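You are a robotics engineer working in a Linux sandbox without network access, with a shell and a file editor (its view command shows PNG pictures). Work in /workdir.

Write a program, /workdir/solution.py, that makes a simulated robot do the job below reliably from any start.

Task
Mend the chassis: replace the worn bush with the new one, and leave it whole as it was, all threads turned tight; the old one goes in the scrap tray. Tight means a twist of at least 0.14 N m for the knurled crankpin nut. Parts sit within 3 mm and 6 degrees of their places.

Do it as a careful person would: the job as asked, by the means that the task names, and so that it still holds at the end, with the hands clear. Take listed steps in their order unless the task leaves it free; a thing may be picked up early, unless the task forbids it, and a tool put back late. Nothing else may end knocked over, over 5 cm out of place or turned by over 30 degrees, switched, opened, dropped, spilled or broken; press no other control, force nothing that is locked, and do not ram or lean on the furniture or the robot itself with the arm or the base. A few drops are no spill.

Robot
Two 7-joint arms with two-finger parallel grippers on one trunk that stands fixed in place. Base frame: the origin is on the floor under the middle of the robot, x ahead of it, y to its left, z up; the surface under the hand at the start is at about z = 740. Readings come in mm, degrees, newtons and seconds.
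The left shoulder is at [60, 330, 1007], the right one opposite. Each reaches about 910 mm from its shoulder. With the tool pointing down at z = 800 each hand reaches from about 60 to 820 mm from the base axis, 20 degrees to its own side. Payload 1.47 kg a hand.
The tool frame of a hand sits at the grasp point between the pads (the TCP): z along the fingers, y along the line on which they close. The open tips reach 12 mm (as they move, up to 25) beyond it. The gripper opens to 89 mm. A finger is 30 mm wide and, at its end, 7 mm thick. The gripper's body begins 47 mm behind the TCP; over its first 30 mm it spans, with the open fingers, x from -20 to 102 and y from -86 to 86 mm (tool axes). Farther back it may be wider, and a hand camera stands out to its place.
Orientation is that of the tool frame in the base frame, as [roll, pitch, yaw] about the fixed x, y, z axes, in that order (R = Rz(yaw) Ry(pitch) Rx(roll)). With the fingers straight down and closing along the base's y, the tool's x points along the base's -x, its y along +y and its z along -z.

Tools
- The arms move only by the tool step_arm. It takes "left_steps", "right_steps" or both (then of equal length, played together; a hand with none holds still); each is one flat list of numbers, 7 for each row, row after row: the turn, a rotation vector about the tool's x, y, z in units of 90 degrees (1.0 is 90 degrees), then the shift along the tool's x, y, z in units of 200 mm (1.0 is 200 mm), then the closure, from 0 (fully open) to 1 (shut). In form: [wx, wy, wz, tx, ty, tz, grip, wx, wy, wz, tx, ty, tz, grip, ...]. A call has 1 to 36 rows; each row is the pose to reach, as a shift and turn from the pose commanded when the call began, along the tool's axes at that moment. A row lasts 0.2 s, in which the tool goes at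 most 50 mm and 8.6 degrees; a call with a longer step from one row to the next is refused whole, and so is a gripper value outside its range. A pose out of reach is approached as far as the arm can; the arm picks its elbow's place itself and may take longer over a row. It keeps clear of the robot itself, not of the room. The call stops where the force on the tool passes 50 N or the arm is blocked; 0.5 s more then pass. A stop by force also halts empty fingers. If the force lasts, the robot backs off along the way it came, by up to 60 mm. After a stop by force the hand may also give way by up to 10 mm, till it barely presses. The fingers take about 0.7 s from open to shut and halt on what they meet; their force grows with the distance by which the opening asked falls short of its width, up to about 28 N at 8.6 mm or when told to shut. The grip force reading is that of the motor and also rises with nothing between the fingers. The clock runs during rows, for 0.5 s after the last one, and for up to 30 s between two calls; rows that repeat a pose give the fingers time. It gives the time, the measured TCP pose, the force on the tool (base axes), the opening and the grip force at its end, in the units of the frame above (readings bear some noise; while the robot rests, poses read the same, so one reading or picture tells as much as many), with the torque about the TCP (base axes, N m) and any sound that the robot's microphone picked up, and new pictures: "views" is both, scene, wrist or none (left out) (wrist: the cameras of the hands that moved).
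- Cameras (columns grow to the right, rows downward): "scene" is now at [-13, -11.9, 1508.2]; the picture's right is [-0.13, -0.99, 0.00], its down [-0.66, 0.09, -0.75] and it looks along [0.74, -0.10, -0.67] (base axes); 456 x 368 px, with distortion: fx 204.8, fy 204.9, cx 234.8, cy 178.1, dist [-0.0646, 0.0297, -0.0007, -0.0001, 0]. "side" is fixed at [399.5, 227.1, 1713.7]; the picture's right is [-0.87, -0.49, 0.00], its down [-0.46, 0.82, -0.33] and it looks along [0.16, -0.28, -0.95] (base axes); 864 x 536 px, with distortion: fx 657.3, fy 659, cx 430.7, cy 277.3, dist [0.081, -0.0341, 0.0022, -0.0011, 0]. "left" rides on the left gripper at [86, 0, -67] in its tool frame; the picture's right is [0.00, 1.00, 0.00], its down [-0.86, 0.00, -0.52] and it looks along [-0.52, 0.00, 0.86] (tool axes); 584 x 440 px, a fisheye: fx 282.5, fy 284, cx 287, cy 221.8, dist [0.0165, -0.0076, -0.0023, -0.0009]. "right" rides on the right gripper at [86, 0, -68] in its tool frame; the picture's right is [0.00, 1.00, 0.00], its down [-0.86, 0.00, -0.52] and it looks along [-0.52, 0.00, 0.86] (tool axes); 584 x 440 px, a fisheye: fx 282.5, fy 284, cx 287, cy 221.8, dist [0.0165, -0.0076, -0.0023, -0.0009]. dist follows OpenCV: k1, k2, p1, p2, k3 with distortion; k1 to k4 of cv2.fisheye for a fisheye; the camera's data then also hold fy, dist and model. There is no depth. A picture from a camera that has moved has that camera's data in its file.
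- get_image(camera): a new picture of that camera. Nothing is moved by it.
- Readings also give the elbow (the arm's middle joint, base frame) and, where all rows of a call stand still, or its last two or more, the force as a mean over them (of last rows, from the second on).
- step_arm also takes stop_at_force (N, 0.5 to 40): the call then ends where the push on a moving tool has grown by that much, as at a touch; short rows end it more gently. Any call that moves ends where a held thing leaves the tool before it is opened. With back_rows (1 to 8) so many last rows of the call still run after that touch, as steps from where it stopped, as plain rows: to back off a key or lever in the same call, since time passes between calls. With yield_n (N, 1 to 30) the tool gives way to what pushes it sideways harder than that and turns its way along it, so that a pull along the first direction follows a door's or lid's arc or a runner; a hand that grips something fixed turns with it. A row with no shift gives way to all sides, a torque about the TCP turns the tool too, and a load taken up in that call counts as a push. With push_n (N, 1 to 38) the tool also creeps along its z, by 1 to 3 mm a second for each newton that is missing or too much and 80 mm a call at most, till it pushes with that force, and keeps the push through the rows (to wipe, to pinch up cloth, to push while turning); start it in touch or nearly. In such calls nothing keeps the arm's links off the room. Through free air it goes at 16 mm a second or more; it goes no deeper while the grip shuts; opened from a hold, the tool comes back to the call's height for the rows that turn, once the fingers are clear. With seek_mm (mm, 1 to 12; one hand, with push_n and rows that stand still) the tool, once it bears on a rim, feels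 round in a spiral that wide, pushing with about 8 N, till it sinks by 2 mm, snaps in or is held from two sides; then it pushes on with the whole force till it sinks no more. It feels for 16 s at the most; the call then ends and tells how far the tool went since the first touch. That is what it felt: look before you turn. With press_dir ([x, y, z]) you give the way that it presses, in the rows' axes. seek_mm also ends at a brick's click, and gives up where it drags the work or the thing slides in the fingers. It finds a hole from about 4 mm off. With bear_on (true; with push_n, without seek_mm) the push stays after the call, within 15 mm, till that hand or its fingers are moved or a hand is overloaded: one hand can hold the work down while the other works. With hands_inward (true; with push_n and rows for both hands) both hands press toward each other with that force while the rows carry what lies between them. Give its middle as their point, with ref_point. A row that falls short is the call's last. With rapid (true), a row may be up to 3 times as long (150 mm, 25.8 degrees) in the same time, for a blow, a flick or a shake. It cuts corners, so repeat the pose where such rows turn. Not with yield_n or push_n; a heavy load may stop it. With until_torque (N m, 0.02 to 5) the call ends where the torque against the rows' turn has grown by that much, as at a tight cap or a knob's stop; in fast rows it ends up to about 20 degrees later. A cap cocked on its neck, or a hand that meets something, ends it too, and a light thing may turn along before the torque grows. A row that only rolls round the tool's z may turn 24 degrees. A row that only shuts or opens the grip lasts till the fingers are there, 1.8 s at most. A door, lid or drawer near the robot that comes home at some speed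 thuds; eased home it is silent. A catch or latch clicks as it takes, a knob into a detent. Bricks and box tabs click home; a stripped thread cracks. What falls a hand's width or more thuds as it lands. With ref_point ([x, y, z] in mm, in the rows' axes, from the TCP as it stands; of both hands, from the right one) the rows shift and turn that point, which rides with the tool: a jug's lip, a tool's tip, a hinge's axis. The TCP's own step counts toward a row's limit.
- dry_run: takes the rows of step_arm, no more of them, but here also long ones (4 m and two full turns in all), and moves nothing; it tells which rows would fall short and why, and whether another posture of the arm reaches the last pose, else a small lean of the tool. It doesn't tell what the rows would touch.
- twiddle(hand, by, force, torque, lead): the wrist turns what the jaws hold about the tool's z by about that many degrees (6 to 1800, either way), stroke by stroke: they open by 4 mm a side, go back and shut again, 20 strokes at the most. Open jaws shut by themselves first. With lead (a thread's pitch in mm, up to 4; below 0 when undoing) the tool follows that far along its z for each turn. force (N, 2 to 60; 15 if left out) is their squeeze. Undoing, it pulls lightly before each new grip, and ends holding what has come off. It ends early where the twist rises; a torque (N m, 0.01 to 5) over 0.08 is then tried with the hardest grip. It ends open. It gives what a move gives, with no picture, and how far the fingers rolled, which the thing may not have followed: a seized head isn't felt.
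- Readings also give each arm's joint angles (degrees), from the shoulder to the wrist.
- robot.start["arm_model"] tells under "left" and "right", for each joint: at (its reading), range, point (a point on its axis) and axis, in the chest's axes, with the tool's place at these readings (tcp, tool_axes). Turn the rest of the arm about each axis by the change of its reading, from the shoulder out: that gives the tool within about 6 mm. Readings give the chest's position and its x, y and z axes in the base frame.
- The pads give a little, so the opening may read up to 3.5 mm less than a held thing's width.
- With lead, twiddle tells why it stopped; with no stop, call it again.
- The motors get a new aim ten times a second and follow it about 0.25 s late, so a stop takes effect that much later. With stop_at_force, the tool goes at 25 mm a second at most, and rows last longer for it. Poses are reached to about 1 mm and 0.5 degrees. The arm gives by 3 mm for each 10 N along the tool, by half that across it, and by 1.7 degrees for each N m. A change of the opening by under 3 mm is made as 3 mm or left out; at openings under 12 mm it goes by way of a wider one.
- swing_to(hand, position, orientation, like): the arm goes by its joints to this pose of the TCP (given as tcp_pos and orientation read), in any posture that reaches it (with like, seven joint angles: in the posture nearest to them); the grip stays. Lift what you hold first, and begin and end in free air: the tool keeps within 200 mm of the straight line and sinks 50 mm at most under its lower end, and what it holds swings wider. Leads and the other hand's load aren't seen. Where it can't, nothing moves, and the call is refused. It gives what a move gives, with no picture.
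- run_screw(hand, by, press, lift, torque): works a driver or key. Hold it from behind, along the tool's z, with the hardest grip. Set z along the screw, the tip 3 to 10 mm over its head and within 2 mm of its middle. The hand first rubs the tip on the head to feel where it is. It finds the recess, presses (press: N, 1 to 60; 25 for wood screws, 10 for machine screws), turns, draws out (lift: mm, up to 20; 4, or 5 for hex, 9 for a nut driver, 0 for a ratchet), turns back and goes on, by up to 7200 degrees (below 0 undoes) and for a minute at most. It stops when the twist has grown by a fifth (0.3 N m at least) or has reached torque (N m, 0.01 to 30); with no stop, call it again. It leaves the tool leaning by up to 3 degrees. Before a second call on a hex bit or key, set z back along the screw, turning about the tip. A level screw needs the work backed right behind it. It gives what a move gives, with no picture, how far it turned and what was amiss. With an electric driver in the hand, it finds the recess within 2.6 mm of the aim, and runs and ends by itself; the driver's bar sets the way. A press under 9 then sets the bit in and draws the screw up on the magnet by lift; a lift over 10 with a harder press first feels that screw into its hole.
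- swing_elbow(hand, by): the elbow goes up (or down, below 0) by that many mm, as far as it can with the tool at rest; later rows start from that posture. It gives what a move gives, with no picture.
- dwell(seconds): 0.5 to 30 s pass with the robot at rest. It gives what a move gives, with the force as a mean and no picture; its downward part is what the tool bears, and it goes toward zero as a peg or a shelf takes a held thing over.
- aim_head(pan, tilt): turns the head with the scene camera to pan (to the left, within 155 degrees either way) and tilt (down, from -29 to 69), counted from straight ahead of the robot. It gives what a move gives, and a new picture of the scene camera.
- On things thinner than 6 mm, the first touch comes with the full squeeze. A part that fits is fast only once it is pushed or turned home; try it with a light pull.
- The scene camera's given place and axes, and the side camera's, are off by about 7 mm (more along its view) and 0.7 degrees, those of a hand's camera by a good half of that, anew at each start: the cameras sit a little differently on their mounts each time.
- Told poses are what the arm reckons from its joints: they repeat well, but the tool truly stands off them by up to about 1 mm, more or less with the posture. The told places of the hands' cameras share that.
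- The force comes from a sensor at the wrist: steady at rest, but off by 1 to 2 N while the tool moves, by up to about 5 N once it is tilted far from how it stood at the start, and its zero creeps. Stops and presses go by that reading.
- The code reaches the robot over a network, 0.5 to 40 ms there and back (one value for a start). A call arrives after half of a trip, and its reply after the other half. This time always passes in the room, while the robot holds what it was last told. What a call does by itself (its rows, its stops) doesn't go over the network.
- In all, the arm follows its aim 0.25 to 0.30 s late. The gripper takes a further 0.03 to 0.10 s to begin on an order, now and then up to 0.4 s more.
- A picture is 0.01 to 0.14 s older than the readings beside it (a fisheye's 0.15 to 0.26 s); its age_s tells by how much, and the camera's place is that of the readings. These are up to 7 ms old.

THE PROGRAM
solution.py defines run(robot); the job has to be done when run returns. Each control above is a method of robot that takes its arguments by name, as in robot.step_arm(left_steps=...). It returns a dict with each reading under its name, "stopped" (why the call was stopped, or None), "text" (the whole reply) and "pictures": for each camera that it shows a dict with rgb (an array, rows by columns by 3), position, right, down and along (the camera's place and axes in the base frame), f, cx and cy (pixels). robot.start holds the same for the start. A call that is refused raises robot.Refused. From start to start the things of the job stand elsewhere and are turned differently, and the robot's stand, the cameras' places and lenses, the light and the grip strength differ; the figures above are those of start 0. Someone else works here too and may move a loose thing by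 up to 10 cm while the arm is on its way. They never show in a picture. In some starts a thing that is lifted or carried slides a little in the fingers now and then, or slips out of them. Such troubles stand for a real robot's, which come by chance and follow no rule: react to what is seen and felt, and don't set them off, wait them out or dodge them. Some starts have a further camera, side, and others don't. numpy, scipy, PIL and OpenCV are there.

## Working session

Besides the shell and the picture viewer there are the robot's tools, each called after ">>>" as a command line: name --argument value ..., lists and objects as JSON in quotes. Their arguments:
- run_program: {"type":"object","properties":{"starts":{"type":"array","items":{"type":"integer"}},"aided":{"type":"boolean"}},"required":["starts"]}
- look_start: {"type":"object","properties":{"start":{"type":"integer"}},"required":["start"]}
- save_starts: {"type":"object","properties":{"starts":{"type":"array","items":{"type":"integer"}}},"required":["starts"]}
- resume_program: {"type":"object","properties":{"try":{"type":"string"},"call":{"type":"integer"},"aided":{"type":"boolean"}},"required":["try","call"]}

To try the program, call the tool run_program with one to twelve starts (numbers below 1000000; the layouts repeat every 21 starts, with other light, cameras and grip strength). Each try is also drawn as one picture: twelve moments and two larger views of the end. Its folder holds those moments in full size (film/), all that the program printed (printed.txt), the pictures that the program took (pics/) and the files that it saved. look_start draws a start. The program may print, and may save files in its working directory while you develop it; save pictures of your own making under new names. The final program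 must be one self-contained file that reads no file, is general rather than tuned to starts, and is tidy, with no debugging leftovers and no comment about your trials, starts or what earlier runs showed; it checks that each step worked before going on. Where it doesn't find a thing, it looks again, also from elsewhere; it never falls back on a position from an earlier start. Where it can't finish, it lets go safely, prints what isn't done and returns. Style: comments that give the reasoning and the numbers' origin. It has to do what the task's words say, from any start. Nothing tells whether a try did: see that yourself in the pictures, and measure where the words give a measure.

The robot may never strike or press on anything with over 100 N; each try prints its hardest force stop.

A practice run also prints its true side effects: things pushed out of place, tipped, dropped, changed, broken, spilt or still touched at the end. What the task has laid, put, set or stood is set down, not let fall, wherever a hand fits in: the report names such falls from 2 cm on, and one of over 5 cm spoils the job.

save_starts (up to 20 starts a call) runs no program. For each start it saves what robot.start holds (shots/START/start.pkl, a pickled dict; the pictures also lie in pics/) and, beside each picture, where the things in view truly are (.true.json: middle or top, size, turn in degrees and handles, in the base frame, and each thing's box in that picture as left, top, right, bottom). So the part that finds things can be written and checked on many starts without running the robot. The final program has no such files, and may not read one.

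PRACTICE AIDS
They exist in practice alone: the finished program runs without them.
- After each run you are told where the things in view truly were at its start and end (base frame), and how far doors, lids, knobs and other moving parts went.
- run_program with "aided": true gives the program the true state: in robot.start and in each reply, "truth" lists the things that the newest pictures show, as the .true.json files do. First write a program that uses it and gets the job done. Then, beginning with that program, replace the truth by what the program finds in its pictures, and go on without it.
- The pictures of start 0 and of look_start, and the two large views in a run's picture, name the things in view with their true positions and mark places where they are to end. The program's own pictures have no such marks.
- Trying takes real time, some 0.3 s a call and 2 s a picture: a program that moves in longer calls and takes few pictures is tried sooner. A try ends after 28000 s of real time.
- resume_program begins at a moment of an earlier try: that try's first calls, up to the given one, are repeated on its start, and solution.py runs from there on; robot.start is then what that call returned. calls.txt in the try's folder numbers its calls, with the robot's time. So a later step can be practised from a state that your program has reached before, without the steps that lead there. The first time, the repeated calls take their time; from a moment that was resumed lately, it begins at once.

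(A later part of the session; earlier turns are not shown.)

```bash
cd /workdir; cat src/e_job.py
```

```text
# ---------------------------------------------------------------- the job

class Job:
    """The steps of the job.  Each one can be begun again after a Trouble."""

    # Places (x, y to the hand's own side, z) from which a hand overlooks the table.
    LOOKOUTS = [(560, 130, 1020), (420, 300, 1000), (580, 290, 1000), (400, 0, 1000)]

    def __init__(self, robot):
        self.arms = [Arm(robot, "left"), Arm(robot, "right")]
        self.chassis = Thing("chassis", "green", CHASSIS)
        self.tray = Thing("scrap tray", "red", TRAY)
        self.nuts = [Part(name, "steel", SHOULDER, NUT, NUT_ON_RIM)
                     for name in ("left nut", "right nut")]
        self.rod = Part("rod", "steel", ROD_SEAT, ROD)
        self.new = Part("new bush", "brass", SEAT, BUSH, BUSH_OVER)
        self.worn = Part("worn bush", "dark", SEAT, BUSH, BUSH_OVER)
        self.sound = Part("sound bush", "brass", SEAT, BUSH)
        self.parts = [self.rod, self.new, self.worn, self.sound, *self.nuts]
        # Hubs and crankpins, and whatever else the fingers come upon.
        self.hubs, self.obstacles = [], []

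    def others(self, thing):
        """All else whose place is known."""
        return [other for other in (self.chassis, self.tray, *self.parts, *self.obstacles)
                if other is not thing and other.xy is not None]

    def nearest_arm(self, xy):
        return max(self.arms, key=lambda arm: arm.spare_reach(xy))

    def in_tray(self, thing):
        """Whether the thing's middle lies within the tray, by a bush's barrel radius or more."""
        return thing is not self.tray and self.tray.gap(at(thing.xy, TABLE)) < -10.0

    def travel(self, arm, xy, yaw=None, z=CARRY):
        """Take the hand over everything to xy, with the other arm out of its way."""
        for other in self.arms:
            if other is not arm:
                other.retire()
        # The upper arm's roll is zero with the elbow straight up.
        if abs(arm.read("joint angles")[2]) > 65.0 and not arm.load:
            arm.retire()
        arm.rise()
        place = arm.toward(np.array(xy, float), z + arm.sag)
        arm.go(place, arm.yaw_at(place) if yaw is None else yaw)

    # ------------------------------------------------------------ finding

    def lookouts(self, first):
        """Views of the table from one place after another, this arm's before the other's."""
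        for x, y, z in self.LOOKOUTS:
            for arm in sorted(self.arms, key=lambda arm: arm is not first):
                self.travel(arm, (x, y * arm.side), z=z)
                arm.open()
                yield arm.look()

    def ground(self, view, thing, points, level):
        """The points of this level at which the thing's colour can only be its own."""
        steel = thing.colour == "steel"
        if level == WHEEL_TOP:
            # The tyres around the green are steel, too.
            reach = np.min([length(points[..., :2] - hub) for hub in self.hubs], axis=0)
            free = reach < GREEN_RADIUS + (0.0 if steel else 25.0)
        else:
            # The bench ends 460 mm before the hubs and 600 to the side.  From 70 mm
            # behind them stands the leaflet, whose paper has the hue of steel.
            x, y = np.moveaxis(points[..., :2] - self.chassis.xy, -1, 0)
            free = (x > -440.0) & (x < (70.0 if steel else 180.0)) & (np.abs(y) < 560.0)
            free &= ~self.chassis.hides(view, points)
        for other in self.others(thing):
            if other.z > TRAY_FLOOR or other.colour == thing.colour:
                free &= ~other.hides(view, points)
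        return free

    def spot(self, view, thing, anywhere=False, level=TABLE):
        """Look for a loose thing by colour and plan; True if its place was renewed."""
        # Near its last place means as far as someone may have moved it.
        centre, half = (self.chassis.xy, 560.0) if anywhere else (thing.xy, thing.radius + 125.0)
        points = grid(centre, half, 2.5, level + thing.height * 0.6)
        share, xy, turn = thing.match(
            points, view.tint(thing.colour, points) * self.ground(view, thing, points, level))
        # A thing in full view has a share of 0.65 and more; some of it may be hidden.
        if share < 0.5:
            return False
        thing.xy, thing.z = xy, level
        if not thing.round:
            thing.turn = turn
        if self.tray.xy is not None and self.in_tray(thing):
            thing.z = TRAY_FLOOR
        return True

    def hunt(self, thing):
        """Look for the thing all over the bench; True once it is found."""
        return any(self.spot(view, thing, anywhere=True)
                   for view in self.lookouts(self.nearest_arm(thing.xy)))

    def look_at(self, xy, wind=35.0):
        """A view of xy from close above; wind sets the side from which the camera looks."""
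        arm = self.nearest_arm(xy)
        self.travel(arm, xy, arm.yaw_at(xy, wind))
        arm.open(60.0)
        return arm.look()

    def survey(self):
        """Find the chassis, the new bush and the tray to within a centimetre."""
        for arm in self.arms:
            arm.retire()
        self.chassis.xy = self.new.xy = self.tray.xy = None
        for view in self.lookouts(self.arms[0]):
            if self.chassis.xy is None and not self.find_chassis(view):
                continue
            if all([thing.xy is not None or self.spot(view, thing, anywhere=True)
                    for thing in (self.new, self.tray)]):
                return
        raise Trouble("the chassis, the new bush and the tray are not all to be seen")

    def find_chassis(self, view):
        """Look for the two green wheels anywhere within reach; True if they are found."""
        wheels = Thing("wheels", "green", WHEELS)
        wheels.turn = 90.0      # so that the turn found points to the robot's left
        points = grid((600.0, 0.0), (260.0, 520.0), 4.0, WHEEL_TOP)
        share, xy, turn = wheels.match(points, view.tint("green", points))
        rims = np.vstack([ring(GREEN_RADIUS, 0.0, x=x, spacing=5.0) for x in (-100.0, 100.0)])
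        spans = (12, 12, 0, 5)
        middle, turn, score = fit_level(view, rims, at(xy, WHEEL_TOP), turn, spans, "green")
        # One wheel alone has a share of 0.36, and both in full view twice that.
        if share > 0.45 and score > SHOWN:
            self.chassis.xy, self.chassis.turn = middle[:2], turn
        return self.chassis.xy is not None

    def calibrate(self):
        """Measure each crankpin with the hand that will work on it."""
        chassis, found = self.chassis, []
        wheels = [(chassis.xy - WHEELBASE / 2 * unit(inward), inward)
                  for inward in (chassis.turn + 180.0, chassis.turn)]
        for nut, (hub, inward) in zip(self.nuts, wheels):
            nut.arm = self.nearest_arm(hub)
            found.append(self.circle(nut.arm, hub, inward))
        for arm in self.arms:
            if all(nut.arm is not arm for nut in self.nuts):
                self.circle(arm, *max(wheels, key=lambda wheel: arm.spare_reach(wheel[0])))
        self.hubs, pins = np.swapaxes(found, 0, 1)
        # Each eye of the rod makes up for 1.5 mm.
        if abs(length(pins[0] - pins[1]) - WHEELBASE) > 3.0:
            raise Trouble("the crankpins as measured are not a rod's length apart")
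        chassis.xy, chassis.turn = self.hubs.mean(axis=0), heading(pins[0] - pins[1])
        self.rod.home, self.rod.home_turn = pins.mean(axis=0), chassis.turn
        self.rod.arm = self.nearest_arm(self.rod.home)
        self.rod.settle()
        for nut, hub, pin in zip(self.nuts, self.hubs, pins):
            nut.home = pin
            nut.settle()
            self.obstacles.append(Thing("hub", "steel", HUB, hub))
            self.obstacles.append(Thing("crankpin", "steel", CRANKPIN, pin))

    def circle(self, arm, hub, inward):
        """Fit the camera's mount to views from all sides; returns (hub, crankpin).

        A wrong mount shifts the wheel to opposite sides in opposite views, and
        differently at different heights, which tells the two apart.
        """
        # On the near side of the hub the camera swings clear of what stands behind.
        centre = hub - [THROW, 0.0]
        # One view has both wheels, four are close all round, and one is from farther back.
        self.travel(arm, centre + 80.0 * unit(inward), z=950.0)
        arm.open()
        views = [arm.look()]
        self.travel(arm, centre, z=865.0)
        views.append(arm.look())
        for _ in range(3):
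            arm.roll(90.0 * arm.side)
            views.append(arm.look())
        arm.go(arm.toward(centre - [50.0, 0.0], 920.0))
        views.append(arm.look())
        arm.roll(-270.0 * arm.side)
        arm.mount, hub, pin = adjust(views, arm.mount, hub, inward)
        return hub, pin

    def tell_bushes_apart(self):
        """With the rod off: the worn bush is the dark one, the other is still brass."""
        flange = ring(17.0, 4.0)[:, :3]     # about midway between barrel and rim
        brass = [self.look_at(nut.home).tint("brass", flange + at(nut.home, SEAT)).mean()
                 for nut in self.nuts]
        if abs(brass[0] - brass[1]) < 0.25:
            raise Trouble("the two bushes look alike")
        duller, brighter = (self.nuts[index] for index in np.argsort(brass))
        for bush, nut in ((self.worn, duller), (self.new, duller), (self.sound, brighter)):
            bush.home, bush.arm = nut.home, nut.arm
        self.worn.settle()
        self.sound.settle()

    # ------------------------------------------------------------ handling

    def clearance(self, part, xy, yaw, z=None):
        """The least gap between other things and the gripper, on the part at xy (and z)."""
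        points = gripper_points(part.lie.width + SLACK) @ turned(yaw).T
        points += at(xy, (z or part.z) + part.lie.grasp)
        gaps = {other: other.gap(points) for other in self.others(part)}
        if self.tray.gap(at(xy, TABLE)) < 0.0:
            # The tray is hollow: from within, the gap is that to its walls.
            gaps[self.tray] = np.where(gaps[self.tray] < FAR, -gaps[self.tray] - 3.0, FAR)
        # The leaflet stands as little as 70 mm behind the hubs.
        return min(np.min(list(gaps.values())), self.chassis.xy[0] + 70.0 - points[:, 0].max())

    def grasp_yaw(self, arm, part, xy, z):
        """The yaw with room for the gripper that has the camera most toward the robot."""
        if part.round and part.lie is not NUT_ON_RIM:
            yaws = [arm.yaw_at(xy, wind) for wind in range(35, 306, 10)]
        else:
            yaws = arm.yaws_along(xy, part.turn)
        if part.on_pin:
            return yaws[0]
        # Any gap of 12 mm is as good as a wider one, and then the first yaw wins.
        return max(yaws, key=lambda yaw: min(self.clearance(part, xy, yaw, z), 12.0))

    def take(self, arm, part):
        """Close the fingers on the part, where it is seen to lie now."""
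        yaw = self.grasp_yaw(arm, part, part.xy, part.z)
        self.travel(arm, part.xy, yaw)
        arm.open(part.lie.width + SLACK)
        if not part.on_pin:
            if not self.spot(arm.look(), part):
                self.hunt(part)
                raise Trouble(f"the {part.name} was no longer in its place")
            if arm.spare_reach(part.xy) < -10.0:
                raise Trouble(f"the {part.name} has left the {arm.name} hand's reach")
            yaw = self.grasp_yaw(arm, part, part.xy, part.z)
            if length(part.xy - arm.tcp[:2]) > 8.0 or abs(yaw - arm.yaw) > 10.0:
                arm.go(at(part.xy, CARRY), yaw)
            part.unsure = part.missed = True
            # At this height the tips still clear the tray's rim.
            if arm.feel_to(part.z + part.lie.grasp + 35.0, step=5.0):
                raise Trouble(f"the fingers met something beside the {part.name}")
        # A hand knows its own crankpin better than one picture could tell it.
        if not (part.on_pin and part.round and arm is part.arm):
            turn = part.turn
            if part.measure(arm.look()) < SHOWN:
                raise Trouble(f"the {part.name} does not show under the fingers")
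            yaw += part.turn - turn
        arm.go(at(part.xy, arm.tcp[2]), yaw)
        z = part.z + part.lie.grasp
        if arm.feel_to(z, step=4.0) and arm.tcp[2] > z + 1.5:
            raise Trouble(f"the fingers met something over the {part.name}")
        arm.shut_on(part)
        part.unsure = part.missed = False

    def lift(self, arm, part):
        """Take the part off its pin or off the table, up to the carrying height."""
        self.take(arm, part)
        arm.hold(part)
        if part.on_pin:
            # 10 N is well over the rod's weight, and well under what the pads hold.
            if arm.feel_to(STUD_TOP + arm.grasp + 6.0, force=10.0, step=3.0):
                arm.feel_to(part.seat + arm.grasp)
                raise Trouble(f"the {part.name} sticks on its pin")
            part.on_pin = False
        else:
            self.draw_out(arm, part)
        arm.rise()
        # A long part may have tipped in the fingers, and would then catch on the studs.
        if not part.round:
            arm.gauge()

    def draw_out(self, arm, part):
        """Move the gripped part away from a wheel, if its edge may lie under it."""
        ways = [unit(angle) for angle in range(0, 360, 15)]
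        gaps = [self.chassis.gap(at(part.xy + 12.0 * way, TABLE + 40.0)) for way in ways]
        if part.round and part.z < WHEEL_TOP - 10.0 and max(gaps) < part.radius + 16.0:
            arm.go(arm.tcp + [0.0, 0.0, 3.0])
            arm.go(arm.tcp + at(15.0 * ways[np.argmax(gaps)], 0.0))

    def set_down(self, arm, part, floor):
        """Lower the part until it bears, and only then let go."""
        z = floor + arm.grasp
        if not arm.feel_to(z + 20.0, step=5.0):
            arm.feel_to(floor + 15.0, step=3.0)
        # It may have slid down by up to 9 mm and still be held.  If it bears higher
        # in a second place as well, it hangs askew, and is looked at once it lies.
        if arm.tcp[2] > z + 9.0 and not part.unsure:
            part.unsure = True
            self.obstacles.append(Thing("obstacle", None, [(0, 0, 0, 20, 30)], part.xy))
            raise Trouble(f"the {part.name} came to bear too high")
        # No part is thicker than 14 mm, and none is narrower than 16.
        on_edge = part.unsure and arm.opening < 14.5
        arm.open(arm.opening + SLACK)
        part.z = floor
        if on_edge:
            # It was held by its faces.  A nudge above its middle lays it flat.
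            arm.go(arm.tcp + [0.0, 0.0, 18.0])
            arm.go(arm.tcp + 22.0 * arm.axes[:, 1])
        arm.rise()

    def free_place(self, part, near, arms, room):
        """A place on the table, near a given one, with that much room around the part."""
        # The part of the bench before the robot that its hands reach with ease.
< truncated lines 298-351 >
            key=lambda yaw: abs(wrap(yaw + arm.skew - part.home_turn)))
        self.travel(arm, part.home, yaw)
        offset = arm.gauge()
        arm.go(at(part.home - offset, STUD_TOP + arm.grasp + 9.0), yaw)
        for _ in range(3):
            # The aim lies beyond the floor, so that only a touch ends the move.
            arm.feel_to(floor + arm.grasp - 12.0, force=6.0)
            # If the part has slid in the fingers, the hand's height misleads.
            if abs(part.z - floor) > 2.5:
                arm.gauge()
            if part.z < floor + 2.5:
                return
            # It bears on the stud's end: feel round for the hole.
            arm.still(8, push_n=8.0, seek_mm=4.0)
        part.unsure = True
        raise Trouble(f"the {part.name} does not slide on to its pin")

    def leave_seated(self, part):
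        """Let go of the part, and see that it is down on its seat."""
        arm = part.arm
        arm.open(part.lie.width + 12.0)
        part.settle()
        for yaw in (None if part.round else arm.yaw, arm.yaw_at(part.home, 125.0)):
            self.travel(arm, part.home, yaw)
            arm.open(60.0)
            # A part has half a millimetre of play; its height then shows to 2 mm.
            origin, _, score = part.fit(arm.look(), (0.4, 0.4, 9, 0), rise=6.0)
            if score > 0.15 and origin[2] < part.seat + 3.0:
                return
        part.settle(max(origin[2], part.seat))
        raise Trouble(f"the {part.name} is not seen on its seat")

    # ------------------------------------------------------------ after a fall

    def find_again(self):
        """See where and how each part lies that has fallen, or was not as expected."""
        for part in self.parts:
            if not part.unsure:
                continue
            last, missed, part.missed = part.xy, part.missed, False
            part.lose()
            if not self.spot(self.look_at(last), part):
                # The arm runs on for up to 60 mm after a slip.
                if length(last - part.home) < 70.0 and self.felt_on_pin(part):
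                    continue
                part.xy = last
                if self.spot_on_wheel(part) if part.round else self.spot_leaning(part):
                    self.rescue(part)
                if not self.hunt(part):
                    raise Trouble(f"the {part.name} is nowhere to be seen")
            # On a part that lies level, the right outline scores 0.26 at the least.
            level = part.tell_lie([self.look_at(part.xy, wind) for wind in (35.0, 125.0)]) > 0.22
            scrapped = part is self.worn and self.in_tray(part)
            if not scrapped and (not level or missed and length(part.xy - last) < 8.0):
                if not part.round:
                    self.spot_leaning(part)
                self.rescue(part)
            part.unsure = False

    def spot_on_wheel(self, part):
        """Look for a small part on the wheels' faces; True if its place was renewed."""
        # Its height is unsure there; two opposite views make up for that.
        last = part.xy
        places = [part.xy for wind in (35.0, 215.0)
                  if self.spot(self.look_at(last, wind), part, level=WHEEL_TOP)]
        if places:
            part.xy = np.mean(places, axis=0)
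        return bool(places)

    def spot_leaning(self, rod):
        """Look for the rod at any height on the chassis; True if its place was renewed.

        Its middle is where a line of sight from its side meets the plane in which
        it is seen from one end.
        """
        def sight(xy, yaw=None):
            self.travel(arm, xy, yaw, z=950.0)
            arm.open()
            view, points = arm.look(), grid(rod.xy, rod.radius + 125.0, 2.5, WHEEL_TOP)
            before_leaflet = points[..., 0] < self.chassis.xy[0] + 70.0
            share, xy, turn = rod.match(points, view.tint(rod.colour, points) * before_leaflet)
            return share, view.eye, at(xy, WHEEL_TOP) - view.eye, turn

        arm = self.nearest_arm(rod.xy)
        share, eye, ray, turn = sight(rod.xy - [60.0, 0.0])
        if share > 0.4:
            for yaw in arm.yaws_along(eye + ray, turn):
                share, end_eye, end_ray, turn = sight((eye + ray)[:2], yaw)
                across = np.cross(end_ray, at(unit(turn), 0.0))
                middle = eye + ray * (across @ (end_eye - eye)) / (across @ ray)
                if share > 0.4 and TABLE - 10.0 < middle[2] < STUD_TOP + 20.0:
                    rod.xy, rod.turn, rod.z = middle[:2], turn, max(middle[2] - 6.0, TABLE)
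                    return True
        return False

    def felt_on_pin(self, part):
        """Whether the fingers find that the part has fallen straight on to its pin."""
        for z in [THREAD_TOP] if part in self.nuts else [part.seat, SHOULDER]:
            part.settle(z)
            try:
                self.take(part.arm, part)
            except Trouble:
                part.lose()
            self.let_go()
            if part.on_pin:
                break
        return part.on_pin

    def rescue(self, part):
        """Take up a part that lies askew or hemmed in, so that it can be laid in the open."""
        arm, place = self.nearest_arm(part.xy), part.xy
        if part.round:
            part.lay(part.lie._replace(width=2 * part.radius, grasp=27.0))
        # Any hold will do here: the wrist may near its stops, and the pads stand 8 mm aside.
        yaws = ([arm.yaw_at(place, wind) for wind in range(15, 346, 10)] if part.round
                else arm.yaws_along(place, part.turn))
        grips = [(place + aside * unit(yaw), yaw) for aside in (0.0, -8.0, 8.0) for yaw in yaws]
        self.travel(arm, *max(grips, key=lambda grip: min(self.clearance(part, *grip), 6.0)))
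        arm.open(part.lie.width + 18.0)
        if arm.feel_to(part.z + 27.0, step=3.0):
            # The tips reach farther as they shut.
            arm.go(arm.tcp + [0.0, 0.0, tip_reach(0.0) - tip_reach(arm.opening) + 2.0])
        arm.shut()
        self.draw_out(arm, part)
        if arm.opening < 3.0 or arm.feel_to(arm.tcp[2] + 30.0, force=10.0, step=3.0):
            # Whatever has the part's colour there is not to be mistaken for it again.
            boxes = [(0, 0, 0, 6, part.z + 8 - TABLE)]
            self.obstacles.append(Thing("look-alike", part.colour, boxes, place))
            raise Trouble(f"the fingers did not find the {part.name} where it seemed to be")
        # It may yet swivel to its thinnest side, and hang lower than the fingertips.
        part.lay(part.lie._replace(width=9.0))
        part.z, arm.sag = arm.tcp[2] - 32.0, 0.0 if part.round else SAG
        arm.hold(part)
        raise Trouble(f"the {part.name} lay badly")

    def flip(self, arm, part):
        """Right the held part: take it leaning one way, and set it down leaning the other.

        By the arm's model, leaning across the arm (wind 80) from the posture of
        its rest keeps the wrist 170 mm over the table, and off its joints' stops.
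        """
        self.put_aside(arm, part, (420.0, 100.0 * arm.side), wind=80.0, room=150.0)
        place, yaw, width = part.xy, arm.yaw, part.lie.width
        arm.retire()
        self.travel(arm, place, yaw)
        part.unsure = True
        for tilts, heights in part.lie.flips:
            # The part is held at the point that keeps the fingers' lowest corner
            # (15 mm aside from their middle) 1.2 mm over the table at both tilts.
            down = np.array([unit(90.0 - tilt) for tilt in tilts])
            x, z = np.linalg.solve(down, np.abs(down) @ [15.0, tip_reach(width)] + 1.2 - heights)
            point = np.array([x, 0.0, z])
            arm.go(at(place, TABLE + heights[0] + 12.0), yaw, tilts[0], point)
            arm.feel_to(arm.tcp[2] - 12.0)
            arm.shut_on(part)
            arm.hold(part)
            for tilt in tilts:
                arm.go(at(place, TABLE + 35.0), yaw, tilt, point)
            arm.feel_to(arm.tcp[2] - 40.0 + heights[1])
            arm.open(width + 10.0)
            arm.go(at(place, TABLE + heights[1] + 12.0), yaw, tilts[1], point)
        part.lose()
        raise Trouble(f"the {part.name} had to be turned over")

    # ------------------------------------------------------------ threads

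    def stroke(self, nut, way, **options):
        """Turn the nut through the wrist's whole range: way 1 undoes, -1 tightens.

        Returns why it stopped short, if it did.
        """
        def height(turn):
            return float(np.clip(nut.z + PITCH * turn / 360.0, SHOULDER, THREAD_TOP))

        arm = nut.arm
        begin, end = arm.roll_range()[::way]
        arm.regrip(begin - arm.yaw, NUT.width + 10.0)
        if abs(arm.opening - NUT.width) > 2.0:
            raise Trouble(f"the {nut.name} is not between the fingers")
        begin = arm.yaw
        stopped = arm.roll(end - begin, height(end - begin) - nut.z, **options)
        nut.z = height(arm.yaw - begin)
        return stopped

    def comes_off(self, nut):
        """Pull lightly; True if the nut leaves its stud, and is then held."""
        arm, z = nut.arm, nut.arm.tcp[2]
        if arm.feel_to(STUD_TOP + NUT.grasp + 3.0, force=6.0, step=1.5):
            arm.open(NUT.width + 10.0)
            arm.go(at(nut.home, z))
            return False
        nut.on_pin, nut.z = False, nut.z + arm.tcp[2] - z
        arm.hold(nut)
        return True

    def remove_nut(self, nut):
        """Undo the nut until it comes off, and set it aside."""
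        if not nut.on_pin:
            return
        self.take(nut.arm, nut)
        # The thread's six turns take seven strokes.
        for _ in range(14):
            self.stroke(nut, 1)
            if nut.z == THREAD_TOP and self.comes_off(nut):
                return self.park(nut.arm, nut)
        raise Trouble(f"the {nut.name} does not come off")

    def fit_nut(self, nut):
        """Put the nut on its stud, run it down and tighten it."""
        arm = nut.arm
        if nut.on_pin:
            self.travel(arm, nut.home)
        else:
            self.put_on_pin(nut, THREAD_TOP)
            # Both faces look alike, but upside down a nut slides over the thread.
            if nut.z < (SHOULDER + THREAD_TOP) / 2:
                nut.lay(NUT_OVER)
                self.flip(arm, nut)
        arm.open(NUT.width + 12.0)
        nut.settle(nut.z if nut.on_pin else THREAD_TOP)
        # With the fingers open the hand takes up its place on the stud's axis.
        arm.go(at(nut.home, nut.z + NUT.grasp - 1.0))
        # A free nut runs with next to no twist, so 0.1 N m means that it bears.
        for _ in range(10):
            if self.stroke(nut, -1, until_torque=0.1) and self.tighten(nut):
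                return self.leave_seated(nut)
        if self.comes_off(nut):
            nut.lay(NUT_OVER)
            self.flip(arm, nut)
        raise Trouble(f"the {nut.name} does not get tight")

    def tighten(self, nut):
        """Turn on in small steps; True once the wrist bears enough twist."""
        arm = nut.arm
        arm.open(NUT.width + 10.0)
        # The open hand goes to where it has room to turn, and reads the sensor's zero.
        arm.roll(np.mean(arm.roll_range()) + 50.0 - arm.yaw, hold=1)
        idle = arm.read("moment")[2]
        arm.shut_on(nut)
        twists = []
        # The twist grows by about 0.006 N m a degree once the nut bears.
        for _ in range(20):
            arm.roll(-4.0, hold=2)
            twists.append(arm.read("moment")[2] - idle)
            if np.mean(twists[-2:]) >= TIGHT and len(twists) > 1:
                return True
        # Weak pads slip before that, at a twist which is then enough or not.
        return np.mean(twists[-5:]) >= TIGHT_ENOUGH

    # ------------------------------------------------------------ steps

    def remove_rod(self):
        if self.rod.on_pin:
            self.lift(self.rod.arm, self.rod)
            self.park(self.rod.arm, self.rod)

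    def scrap_worn_bush(self):
        """Lay the worn bush in the tray, and see that it lies there."""
        tray, worn = self.tray, self.worn
        if not self.in_tray(worn):
            self.put_in_tray(self.fetch(worn, tray.xy, self.arms), worn)
        view = self.look_at(tray.xy)
        seen = all(self.spot(view, thing) or self.hunt(thing) for thing in (tray, worn))
        if not (seen and self.in_tray(worn)):
            raise Trouble("the worn bush is not seen in the tray")

    def put_in_tray(self, arm, part):
        """Lower the held part once the hand is seen to be over the tray's middle."""
        tray = self.tray
        for _ in range(3):
            self.travel(arm, tray.xy, self.grasp_yaw(arm, part, tray.xy, TRAY_FLOOR))
            if not self.spot(arm.look(), tray):
                break
            # That far off, the opened fingers still clear the walls by 9 mm.
            if length(tray.xy - arm.tcp[:2]) < 12.0:
                return self.set_down(arm, part, TRAY_FLOOR)
        self.park(arm, part)
        self.hunt(tray)
        raise Trouble("the tray was no longer in its place")

    def fit(self, part):
        self.put_on_pin(part, part.seat)
        self.leave_seated(part)

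    def steps(self):
        """The job's steps in their order, as (name, action)."""
        yield "finding the things", self.survey
        yield "measuring the chassis", self.calibrate
        for nut in self.nuts:
            yield f"taking off the {nut.name}", lambda nut=nut: self.remove_nut(nut)
        yield "taking off the rod", self.remove_rod
        yield "picking out the worn bush", self.tell_bushes_apart
        yield "putting the worn bush in the tray", self.scrap_worn_bush
        yield "fitting the new bush", lambda: self.fit(self.new)
        yield "fitting the rod", lambda: self.fit(self.rod)
        for nut in self.nuts:
            yield f"tightening the {nut.name}", lambda nut=nut: self.fit_nut(nut)

    def let_go(self):
        """Put down what is held, or open where it is borne, and rise."""
        for arm in self.arms:
            if arm.load and not arm.load.on_pin:
                self.park(arm, arm.load)
            elif arm.tcp[2] < CARRY - 5.0 or arm.closure == 1.0:
                arm.open(max(arm.opening + 4.0, 38.0))
                arm.rise()


def attempt(*actions):
    """Run the actions in turn, afresh after each Trouble; False if that is given up."""
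    for _ in range(10):
        try:
            for action in actions:
                action()
            return True
        except Trouble as trouble:
            print(f"Trouble: {trouble}.")
    return False


def run(robot):
    job = Job(robot)
    steps = list(job.steps())
    while steps and attempt(job.let_go, job.find_again, steps[0][1]):
        steps.pop(0)
    attempt(job.let_go, *(arm.retire for arm in job.arms))
    if steps:
        print(f"Not done: {', '.join(name for name, _ in steps)}.")
    else:
        print("The chassis is mended.")
```

```bash
cd /workdir; sed -n 294,356p src/e_job.py; ls runs | tail -8; cat x8.py; cat lg.sh
```

```text
    def free_place(self, part, near, arms, room):
        """A place on the table, near a given one, with that much room around the part."""
        # The part of the bench before the robot that its hands reach with ease.
        places = grid((430.0, 50.0), (120.0, 340.0), 20.0, TABLE).reshape(-1, 3)
        places = places[np.min([arm.spare_reach(places[:, :2]) for arm in arms], axis=0) > 30.0]
        spine = np.linspace(-1, 1, 9)[:, None] * at(unit(part.turn), 0.0) * part.boxes[0, 1]
        gaps = np.min([other.gap(places[:, None] + spine).min(axis=1)
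                       for other in self.others(part)], axis=0)
        # A millimetre of room is worth four of the way.
        return places[np.argmax(4.0 * np.minimum(gaps, room) - length(places[:, :2] - near))][:2]

    def put_aside(self, arm, part, near, also_for=(), wind=None, room=90.0):
        """Set the held part down where the table is seen to be free.

        90 mm around it leave room for the upright gripper at any yaw.
        """
        for _ in range(3):
            place = self.free_place(part, near, (arm, *also_for), room)
            if wind:
                yaw = arm.yaw_at(place, wind)
            else:
                yaw = self.grasp_yaw(arm, part, place, TABLE) if part.round else arm.yaw
            self.travel(arm, place, yaw)
            view = arm.look()
            for thing in (self.tray, *self.parts):
                if thing.xy is not None and thing.z == TABLE and view.shows(at(thing.xy, TABLE)):
                    self.spot(view, thing)
            # The place is good if this fresh look shifts the best one by two cells at most.
            if length(self.free_place(part, near, (arm, *also_for), room) - place) < 45.0:
                break
        self.set_down(arm, part, TABLE)

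    def park(self, arm, part):
        """Set the part down near its home; a nut on its own side, lest the two be mixed up."""
        outward = 0.6 * (part.home - self.rod.home) if part in self.nuts else 0.0
        self.put_aside(arm, part, part.home + outward)

    def fetch(self, part, goal, arms):
        """Lift the part with one of these arms that also reaches the goal."""
        arm = max(arms, key=lambda arm: min(arm.spare_reach(goal), arm.spare_reach(part.xy)))
        if min(arm.spare_reach(goal), arm.spare_reach(part.xy)) < -10.0:
            # No hand reaches both, so the part changes hands in the table's middle.
            arm = max(arms, key=lambda arm: arm.spare_reach(goal))
            helper = self.nearest_arm(part.xy)
            self.lift(helper, part)
            self.put_aside(helper, part, (part.home[0], 0.0), [arm])
        self.lift(arm, part)
        return arm

    def put_on_pin(self, part, floor):
        """Carry the part to its home and slide it down to floor, where it is still held."""
        arm = self.fetch(part, part.home, [part.arm])
        if part.lie.flips:
            self.flip(arm, part)
        # The rod goes back the same way round.
        yaw = arm.yaw_at(part.home) if part.round else min(
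            arm.yaws_along(part.home, part.home_turn),
            key=lambda yaw: abs(wrap(yaw + arm.skew - part.home_turn)))
        self.travel(arm, part.home, yaw)
        offset = arm.gauge()
        arm.go(at(part.home - offset, STUD_TOP + arm.grasp + 9.0), yaw)
        for _ in range(3):
030_start2100
030_start2101
030_start2102
030_start2103
030_start2104
030_start2105
030_start2106
030_start2107

# drop the rod askew over the chassis, again and again; the job's own recovery has to cope
def run(robot):
    job = Job(robot)
    rng = np.random.default_rng(int(abs(robot.start['left_tcp_pos'][0] * 1000 + robot.start['right_tcp_pos'][1] * 10)))
    steps = list(job.steps())
    for _, action in steps[:4]:
        attempt(job.let_go, job.find_again, action)
    rod = job.rod
    def drop():
        job.lift(rod.arm, rod)
        arm = rod.arm
        yaw = min(arm.yaws_along(rod.home, rod.home_turn), key=lambda y: abs(y - arm.yaw))
        off = np.array([-rng.uniform(4, 45), rng.uniform(-30, 30)])
        job.travel(arm, rod.home + off, yaw + rng.uniform(-6, 6))
        arm.open(40.0); rod.lose(); arm.still(3)
        _print('drop at', _n[0], off.round())
    for k in range(4):
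        if not attempt(job.let_go, job.find_again, drop): break
        ok = False
        for _ in range(4):
            try:
                job.let_go(); job.find_again(); job.remove_rod(); ok = True; break
            except Trouble as t: print(t)
        _print('  recovered' if ok else '  FAILED', _n[0])
        if not ok: break
    attempt(job.let_go, *(arm.retire for arm in job.arms))
#!/bin/bash
# lg.sh try from to : compact log
awk -v a=$2 -v b=$3 '/^[0-9]+ /{n=$1} n>=a&&n<=b' runs/$1/log.txt | sed -E 's/stopped in row ([0-9]+) \([a-z]+ hand\): /STOP\1 /; s/the force on the tool changed.*/force/; s/ j7=[-0-9]+ j3=[-0-9]+//; s/ g=[0-9.]+//; s/\[ +/[/g; s/ +/ /g' | cut -c1-${4:-200}
```

```bash
cd /workdir; cat runs/030_start2103/printed.txt | cut -c1-200 | tail -40; ls runs/030_start2103; ls runs/030_start2103/pics | tail -30
```

```text
drop at 108 [-8. 13.]
  recovered 119
[125] Trouble: the rod does not show under the fingers.
[150] Trouble: the rod hangs askew in the fingers.
drop at 173 [-42. -16.]
  recovered 184
[193] Trouble: the fingers met something over the rod.
[215] Trouble: the fingers met something over the rod.
[237] Trouble: the fingers met something over the rod.
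[259] Trouble: the fingers met something over the rod.
[281] Trouble: the fingers met something over the rod.
[303] Trouble: the fingers met something over the rod.
[325] Trouble: the fingers met something over the rod.
[347] Trouble: the fingers met something over the rod.
[369] Trouble: the fingers met something over the rod.
[391] Trouble: the fingers met something over the rod.
calls.txt
film
film.png
log.txt
looks.pkl
pics
printed.txt
solution.py
374_right.json
374_right.png
377_right.json
377_right.png
381_right.json
381_right.png
384_right.json
384_right.png
387_right.json
387_right.png
397_right.json
397_right.png
400_right.json
400_right.png
404_right.json
404_right.png
407_right.json
407_right.png
410_right.json
410_right.png
420_right.json
420_right.png
423_right.json
423_right.png
427_right.json
427_right.png
430_right.json
430_right.png
433_right.json
433_right.png
```

```bash
cd /workdir; cat runs/030_start2101/printed.txt | cut -c1-200 | tail -40; cat debug.py
```

```text
drop at 112 [-35.  -4.]
[140] the rod lay badly
[144] the rod slipped from the fingers
[170] the rod lay badly
[204] the rod lay badly
  FAILED 204


# ================= development only
import pickle, time as _time
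np.set_printoptions(suppress=True, linewidth=200, precision=1)
_log = open('log.txt', 'w'); _n = [0]; _looks = []; _truth = {}; _job = [None]; _t0 = _time.time()
def log(*a):
    print(*a, file=_log, flush=True)
def _fmt(t): return f"{t['name'][:9]}{[int(x) for x in t['centre']]}y{t['yaw']:.0f}t{t['tilt']}".replace(' ', '')
_play = Arm.order
def play(self, control, **options):
    import sys
    f = sys._getframe(2); names = []; views = options.get('views', 'none')
    while f and f.f_code.co_name != 'attempt' and len(names) < 5:
        names.append(f.f_code.co_name); f = f.f_back
    _n[0] += 1
    try:
        return _play(self, control, **options)
    finally:
        r = self.reply
        log(f"{_n[0]} {r['time_s']:.0f}s {self.name[0]} {'<'.join(names[:3])} p={self.tcp} yaw={self.yaw:.0f} j7={self.read('joint angles')[6]:.0f} j3={self.read('joint angles')[2]:.0f} F={self.read('wrist_force')} Mz={self.read('moment')[2]:.2f} w={self.opening} g={self.read('gripper_force')} {(r['stopped'] or '')[:190]}")
        for l in r['text'].split('\n'):
            if not l.startswith(('left_','right_','chest','head pan','time_s','stopped in')) and 'joints allow' not in l and l.strip(): log('    |', l[:300])
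        if views != 'none' and r.get('truth'):
            log('    T', *[_fmt(t) for t in r['truth'] if 'centre' in t and ('bush' in t['name'] or 'nut' in t['name'] or 'rod' in t['name'] or 'tray' in t['name'])])
Arm.order = play
_look = Arm.look
def look(self):
    v = _look(self); v.n = _n[0]
    _looks.append(dict(n=_n[0], arm=self.name, tcp=self.tcp, axes=self.axes, opening=self.opening, mount=self.mount, truth=self.reply.get('truth'), load=self.load and self.load.name, grasp=getattr(self, 'grasp', None)))
    pickle.dump(_looks, open('looks.pkl', 'wb'))
    return v
Arm.look = look
def _trace(cls, name, after):
    old = getattr(cls, name)
    def new(self, *a, **k):
        r = old(self, *a, **k); log('   ', name, after(self, r, *a)); return r
    setattr(cls, name, new)
_trace(Thing, 'match', lambda s, r, *a: f"{s.name} share={r[0]:.2f} {r[1]} {r[2]:.0f}")
_trace(Part, 'fit', lambda s, r, v, spans, *a: f"{s.name} score={r[2]:.2f} {np.round(r[0],2).tolist()} dz={r[0][2]-s.z:.1f} turn={r[1]:.2f} spans={spans}")
_trace(Part, 'tell_lie', lambda s, r, *a: f"{s.name} {s.lie.outline.__name__} {s.xy} {s.turn} score={r:.2f}")
_trace(Job, 'circle', lambda s, r, arm, *a: f"{arm.name} pin={np.round(r[1],2).tolist()} hub={r[0]} mount={np.round(arm.mount,2).tolist()}")
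_trace(Job, 'find_chassis', lambda s, r, *a: f"{r} {s.chassis.xy} {s.chassis.turn:.1f}")
_print = print
def print(*a, **k):
    if 'file' in k: return _print(*a, **k)
    _print(f'[{_n[0]}]', *a); log('!!!', *a)
_run = run
def run(robot):
    _run(robot); _print('calls', _n[0], 'real', round(_time.time() - _t0))
_trace(Job, 'spot_leaning', lambda s, r, p: f"{r} {p.xy} z={p.z:.1f} turn={p.turn:.0f}")
```

```bash
cd /workdir; ./lg.sh 030_start2103 172 240 220
```

```text
172 332s r still<open<drop p=[616.4 -85.8 875.4] yaw=-96 F=[0.3 0.4 0.3] Mz=0.01 w=39.6 
173 333s r still<drop p=[616.3 -85.8 875.2] yaw=-96 F=[0.3 0.3 0.4] Mz=0.01 w=39.6 
174 335s r roll<go<travel p=[616.5 -85.8 875.1] yaw=-11 F=[0.3 0.5 0.3] Mz=0.00 w=39.6 
175 335s r go<travel<look_at p=[616.6 -85.6 874.6] yaw=-11 F=[1. -0.4 -0.1] Mz=0.01 w=39.6 
176 336s r still<open<look_at p=[616.3 -85.3 874.9] yaw=-11 F=[0.7 0.1 0.2] Mz=0.01 w=59.6 
177 337s r still<look<look p=[616.3 -85.4 874.9] yaw=-11 F=[0.4 0.4 0.3] Mz=0.01 w=59.6 
 T newbush[484,102,747]y62t0 crankpin[659,-170,808]y-90t0 shortcou[545,-74,771]y-105t169 knurledc[550,190,746]y39t0 knurledc[530,-230,746]y-42t0 wornbush[659,30,808]y-91t0 scraptra[561,-23,754]y88t0
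 match rod share=0.74 [546.3 -75.4] 74
178 339s r go<travel<look_at p=[546.2 -75.1 875.3] yaw=-8 F=[0.1 0.1 0. ] Mz=0.01 w=59.6 
179 340s r still<open<look_at p=[546.4 -75. 875.2] yaw=-8 F=[0.4 0.2 0.3] Mz=0.01 w=59.6 
180 341s r still<look<look p=[546.5 -75. 875.3] yaw=-8 F=[0.4 0.1 0.3] Mz=0.00 w=59.6 
 T newbush[484,102,747]y62t0 crankpin[659,-170,808]y-90t0 shortcou[539,-71,771]y-111t169 knurledc[550,190,746]y39t0 knurledc[530,-230,746]y-42t0 wornbush[659,30,808]y-91t0 scraptra[561,-23,754]y88t0
181 342s r roll<go<travel p=[546.6 -75.5 875.3] yaw=-98 F=[0.2 0.3 0.4] Mz=0.01 w=59.6 
182 343s r go<travel<look_at p=[546.5 -75.2 875.3] yaw=-97 F=[0.4 0.3 0.1] Mz=0.01 w=59.6 
183 344s r still<open<look_at p=[546.5 -75.2 875.3] yaw=-97 F=[0.2 0.3 0.3] Mz=0.01 w=59.6 
184 344s r still<look<look p=[546.5 -75.2 875.3] yaw=-97 F=[0.1 0.4 0.4] Mz=0.01 w=59.6 
 T newbush[484,102,747]y62t0 crankpin[659,-170,808]y-90t0 shortcou[533,-68,770]y-116t169 knurledc[550,190,746]y39t0 knurledc[530,-230,746]y-42t0 wornbush[659,30,808]y-91t0 scraptra[561,-23,754]y88t0
 fit rod score=0.27 [552.2, -72.2, 740.0] dz=0.0 turn=75.10 spans=(14, 14, 0, 6)
 fit rod score=0.23 [550.61, -74.99, 740.0] dz=0.0 turn=75.02 spans=(14, 14, 0, 6)
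 tell_lie rod rod_outline [546.3 -75.4] 74.4 score=0.25
185 347s r go<travel<take p=[546.2 -75. 874.3] yaw=-105 F=[0.2 0. 0.2] Mz=0.01 w=59.6 
186 348s r still<open<take p=[546.2 -75.1 874.3] yaw=-105 F=[0.3 -0.1 0.2] Mz=0.01 w=29.6 
187 348s r still<look<look p=[546.2 -75. 874.3] yaw=-105 F=[0.3 0.4 0.2] Mz=0.01 w=29.6 
 T newbush[484,102,747]y62t0 crankpin[659,-170,808]y-90t0 shortcou[530,-66,770]y-120t169 knurledc[550,190,746]y39t0 knurledc[530,-230,746]y-42t0 wornbush[659,30,808]y-91t0 scraptra[561,-23,754]y88t0
 match rod share=0.68 [528.8 -65.4] 60
188 351s r go<take<lift p=[528.4 -66.2 875.7] yaw=-120 F=[0.3 0.1 0.5] Mz=0.02 w=29.6 
189 354s r feel_to<take<lift p=[528.1 -64.9 805.6] yaw=-120 F=[0.2 0.2 0.3] Mz=0.01 w=29.6 
190 355s r still<look<look p=[528.1 -64.9 806. ] yaw=-120 F=[0.2 0.1 0.2] Mz=0.01 w=29.6 
 T newbush[484,102,747]y62t0 crankpin[659,-170,808]y-90t0 shortcou[530,-66,770]y-120t169 knurledc[550,190,746]y39t0 knurledc[530,-230,746]y-42t0 wornbush[659,30,808]y-91t0 scraptra[561,-23,754]y88t0
 fit rod score=0.27 [527.49, -64.65, 744.0] dz=0.0 turn=59.62 spans=(8, 8, 0, 4)
191 356s r go<take<lift p=[528.2 -65.1 806.1] yaw=-120 F=[0.2 -0.1 0.4] Mz=0.01 w=29.6 
192 358s r feel_to<take<lift p=[528.6 -65. 793. ] yaw=-120 F=[-0.3 0.3 1.4] Mz=0.00 w=29.6 STOP6 force
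193 359s r feel_to<take<lift p=[528.5 -65.1 793. ] yaw=-121 F=[0. 0.2 1.1] Mz=0.00 w=29.6 STOP3 force
!!! Trouble: the fingers met something over the rod.
194 360s r still<open<let_go p=[528.5 -65.1 792.9] yaw=-121 F=[0.3 0.3 0.2] Mz=0.01 w=37.6 
195 361s r go<rise<let_go p=[527.8 -65.2 874.7] yaw=-121 F=[0. 0.9 0.2] Mz=-0.01 w=37.6 
196 363s r roll<go<travel p=[527.4 -64.7 875. ] yaw=-5 F=[0.6 0.5 0.3] Mz=0.01 w=37.6 
197 364s r go<travel<look_at p=[527.8 -65. 875.2] yaw=-5 F=[0.3 0.3 0.2] Mz=0.01 w=37.6 
198 364s r still<open<look_at p=[527.7 -65. 875.2] yaw=-5 F=[0.3 0.3 0.2] Mz=0.01 w=60.4 
199 365s r still<look<look p=[527.7 -65. 875.2] yaw=-5 F=[0.3 0.2 0.3] Mz=0.01 w=60.4 
 T newbush[484,102,747]y62t0 crankpin[659,-170,808]y-90t0 shortcou[530,-66,770]y-120t169 knurledc[550,190,746]y39t0 knurledc[530,-230,746]y-42t0 wornbush[659,30,808]y-91t0 scraptra[561,-23,754]y88t0
 match rod share=0.84 [542.5 -67.2] 66
200 367s r go<travel<look_at p=[542.4 -67.1 874.4] yaw=-6 F=[0.5 0.6 0.2] Mz=0.01 w=60.4 
201 368s r still<open<look_at p=[542.1 -67.1 874.5] yaw=-6 F=[0.4 0.2 0.1] Mz=0.01 w=60.4 
202 369s r still<look<look p=[543.2 -67.1 874.5] yaw=-6 F=[0.2 0.4 0.2] Mz=0.01 w=60.4 
 T newbush[484,102,747]y62t0 crankpin[659,-170,808]y-90t0 shortcou[530,-66,770]y-120t169 knurledc[550,190,746]y39t0 knurledc[530,-230,746]y-42t0 wornbush[659,30,808]y-91t0 scraptra[561,-23,754]y88t0
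203 370s r roll<go<travel p=[543.2 -67. 874.7] yaw=-97 F=[0.5 0.1 -0.4] Mz=0.01 w=60.4 
204 371s r go<travel<look_at p=[542.2 -67.1 875. ] yaw=-96 F=[0.3 0.4 -0.2] Mz=0.01 w=60.4 
205 372s r still<open<look_at p=[542. -67.1 874.5] yaw=-96 F=[0.2 0.3 0.2] Mz=0.01 w=60.4 
206 372s r still<look<look p=[542. -67.2 874.6] yaw=-96 F=[0.3 0.1 0.1] Mz=0.01 w=60.4 
 T newbush[484,102,747]y62t0 crankpin[659,-170,808]y-90t0 shortcou[530,-66,770]y-120t169 knurledc[550,190,746]y39t0 knurledc[530,-230,746]y-42t0 wornbush[659,30,808]y-91t0 scraptra[561,-23,754]y88t0
 fit rod score=0.26 [535.88, -67.41, 744.0] dz=0.0 turn=64.07 spans=(14, 14, 0, 6)
 fit rod score=0.40 [530.37, -67.13, 744.0] dz=0.0 turn=61.66 spans=(14, 14, 0, 6)
 tell_lie rod rod_outline [542.5 -67.2] 65.62222222222223 score=0.33
207 375s r go<travel<take p=[542.4 -66.7 875.8] yaw=-114 F=[0.3 0.3 0. ] Mz=0.01 w=60.4 
208 376s r still<open<take p=[542.4 -66.8 875.6] yaw=-114 F=[0.4 0.3 0.1] Mz=0.01 w=29.6 
209 377s r still<look<look p=[542.4 -66.9 875.6] yaw=-114 F=[0.6 0.3 0.5] Mz=0.01 w=29.6 
 T newbush[484,102,747]y62t0 crankpin[659,-170,808]y-90t0 shortcou[530,-66,770]y-120t169 knurledc[550,190,746]y39t0 knurledc[530,-230,746]y-42t0 wornbush[659,30,808]y-91t0 scraptra[561,-23,754]y88t0
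 match rod share=0.78 [527.5 -64.7] 60
210 379s r go<take<lift p=[527.7 -65.8 873.9] yaw=-120 F=[0.4 0.4 0.1] Mz=0.01 w=29.6 
211 383s r feel_to<take<lift p=[527.2 -64.9 806.6] yaw=-120 F=[0.3 0. 0.5] Mz=0.01 w=29.6 
212 383s r still<look<look p=[527.4 -64.8 807.1] yaw=-120 F=[0.4 0.3 0. ] Mz=0.01 w=29.6 
 T newbush[484,102,747]y62t0 crankpin[659,-170,808]y-90t0 shortcou[530,-66,770]y-120t169 knurledc[550,190,746]y39t0 knurledc[530,-230,746]y-42t0 wornbush[659,30,808]y-91t0 scraptra[561,-23,754]y88t0
 fit rod score=0.27 [527.58, -64.5, 744.0] dz=0.0 turn=59.54 spans=(8, 8, 0, 4)
213 385s r go<take<lift p=[527.4 -64.8 807.1] yaw=-120 F=[0.1 0.2 0.1] Mz=0.01 w=29.6 
214 386s r feel_to<take<lift p=[528.1 -64.9 792.9] yaw=-120 F=[-0.2 0. 1.2] Mz=0.00 w=29.6 STOP7 force
215 388s r feel_to<take<lift p=[528.2 -65. 792.9] yaw=-120 F=[-0.1 0. 1. ] Mz=0.00 w=29.6 STOP3 force
!!! Trouble: the fingers met something over the rod.
216 388s r still<open<let_go p=[528.2 -65.1 792.8] yaw=-120 F=[0.2 0.3 0.1] Mz=0.01 w=37.6 
217 390s r go<rise<let_go p=[527.5 -65.2 874.9] yaw=-120 F=[0.2 0.3 0.3] Mz=0.01 w=37.6 
218 391s r roll<go<travel p=[528. -65.2 875.3] yaw=-6 F=[0.3 0.1 0. ] Mz=0.00 w=37.6 
219 392s r go<travel<look_at p=[526.8 -63.4 874.8] yaw=-6 F=[0.2 0.2 0.2] Mz=0.01 w=37.6 
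220 393s r still<open<look_at p=[526.8 -64.1 874.8] yaw=-5 F=[0.1 0.2 0.2] Mz=0.01 w=60.4 
221 394s r still<look<look p=[526.8 -64. 874.7] yaw=-5 F=[0.3 0.4 0.2] Mz=0.01 w=60.4 
 T newbush[484,102,747]y62t0 crankpin[659,-170,808]y-90t0 shortcou[530,-65,770]y-120t169 knurledc[550,190,746]y39t0 knurledc[530,-230,746]y-42t0 wornbush[659,30,808]y-91t0 scraptra[561,-23,754]y88t0
 match rod share=0.84 [542.6 -67. ] 66
222 396s r go<travel<look_at p=[543.5 -66.9 875.2] yaw=-6 F=[0.1 0.3 0. ] Mz=0.01 w=60.4 
223 396s r still<open<look_at p=[542.8 -66.9 874.4] yaw=-6 F=[0.1 0.3 0. ] Mz=0.01 w=60.4 
224 397s r still<look<look p=[542.8 -66.8 874.6] yaw=-6 F=[0.2 0.5 0. ] Mz=0.01 w=60.4 
 T newbush[484,102,747]y62t0 crankpin[659,-170,808]y-90t0 shortcou[530,-65,770]y-120t169 knurledc[550,190,746]y39t0 knurledc[530,-230,746]y-42t0 wornbush[659,30,808]y-91t0 scraptra[561,-23,754]y88t0
225 399s r roll<go<travel p=[542.9 -66.5 874.8] yaw=-97 F=[0.5 0.2 0.3] Mz=0.01 w=60.4 
226 399s r go<travel<look_at p=[542.8 -66.9 874.7] yaw=-96 F=[0.6 0.4 0.5] Mz=0.01 w=60.4 
227 400s r still<open<look_at p=[542.8 -66.9 874.8] yaw=-96 F=[0.3 0.2 0.1] Mz=0.01 w=60.4 
228 401s r still<look<look p=[542.8 -66.9 874.7] yaw=-96 F=[0.5 0.3 0.1] Mz=0.02 w=60.4 
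 T newbush[484,102,747]y62t0 crankpin[659,-170,808]y-90t0 shortcou[530,-65,770]y-120t169 knurledc[550,190,746]y39t0 knurledc[530,-230,746]y-42t0 wornbush[659,30,808]y-91t0 scraptra[561,-23,754]y88t0
 fit rod score=0.26 [535.91, -67.39, 744.0] dz=0.0 turn=64.07 spans=(14, 14, 0, 6)
 fit rod score=0.39 [530.18, -66.83, 744.0] dz=0.0 turn=61.58 spans=(14, 14, 0, 6)
 tell_lie rod rod_outline [542.6 -67. ] 65.54444444444445 score=0.32
229 403s r go<travel<take p=[542.1 -67.2 875.2] yaw=-114 F=[0.1 0.3 0.4] Mz=0.00 w=60.4 
230 404s r still<open<take p=[542.1 -67.1 875.2] yaw=-114 F=[0.1 0.3 0.1] Mz=0.01 w=29.6 
231 405s r still<look<look p=[542.1 -67.1 875.2] yaw=-114 F=[0.2 0.2 0.3] Mz=0.01 w=29.6 
 T newbush[484,102,747]y62t0 crankpin[659,-170,808]y-90t0 shortcou[530,-65,770]y-120t169 knurledc[550,190,746]y39t0 knurledc[530,-230,746]y-42t0 wornbush[659,30,808]y-91t0 scraptra[561,-23,754]y88t0
 match rod share=0.77 [527.6 -64.5] 60
232 407s r go<take<lift p=[527.5 -64.9 875. ] yaw=-120 F=[0.1 -0.1 0.3] Mz=0.02 w=29.6 
233 411s r feel_to<take<lift p=[527.7 -64.9 805.5] yaw=-120 F=[0. 0.5 0.2] Mz=0.02 w=29.6 
234 411s r still<look<look p=[527.8 -64.7 805.8] yaw=-120 F=[0.3 0.3 0.5] Mz=0.02 w=29.6 
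 T newbush[484,102,747]y62t0 crankpin[659,-170,808]y-90t0 shortcou[530,-65,770]y-120t169 knurledc[550,190,746]y39t0 knurledc[530,-230,746]y-42t0 wornbush[659,30,808]y-91t0 scraptra[561,-23,754]y88t0
 fit rod score=0.27 [527.88, -64.68, 744.0] dz=0.0 turn=59.62 spans=(8, 8, 0, 4)
235 413s r go<take<lift p=[527.9 -64.7 805.8] yaw=-121 F=[0.3 0.4 0. ] Mz=0.02 w=29.6 
236 414s r feel_to<take<lift p=[528.1 -65.3 792.8] yaw=-121 F=[-0.4 0.5 1.5] Mz=0.01 w=29.6 STOP6 force
237 415s r feel_to<take<lift p=[528.5 -65.6 792.8] yaw=-121 F=[-0.2 -0.1 0.6] Mz=0.01 w=29.6 STOP3 force
!!! Trouble: the fingers met something over the rod.
238 416s r still<open<let_go p=[527.5 -64.5 792.7] yaw=-121 F=[0.1 0.3 0.2] Mz=0.01 w=38.4 
239 418s r go<rise<let_go p=[527.8 -64.8 875.2] yaw=-121 F=[0.5 0.1 0.2] Mz=0.01 w=38.4 
240 419s r roll<go<travel p=[527.6 -64.8 874.9] yaw=-5 F=[0.4 0.3 0.4] Mz=0.01 w=38.4 
```

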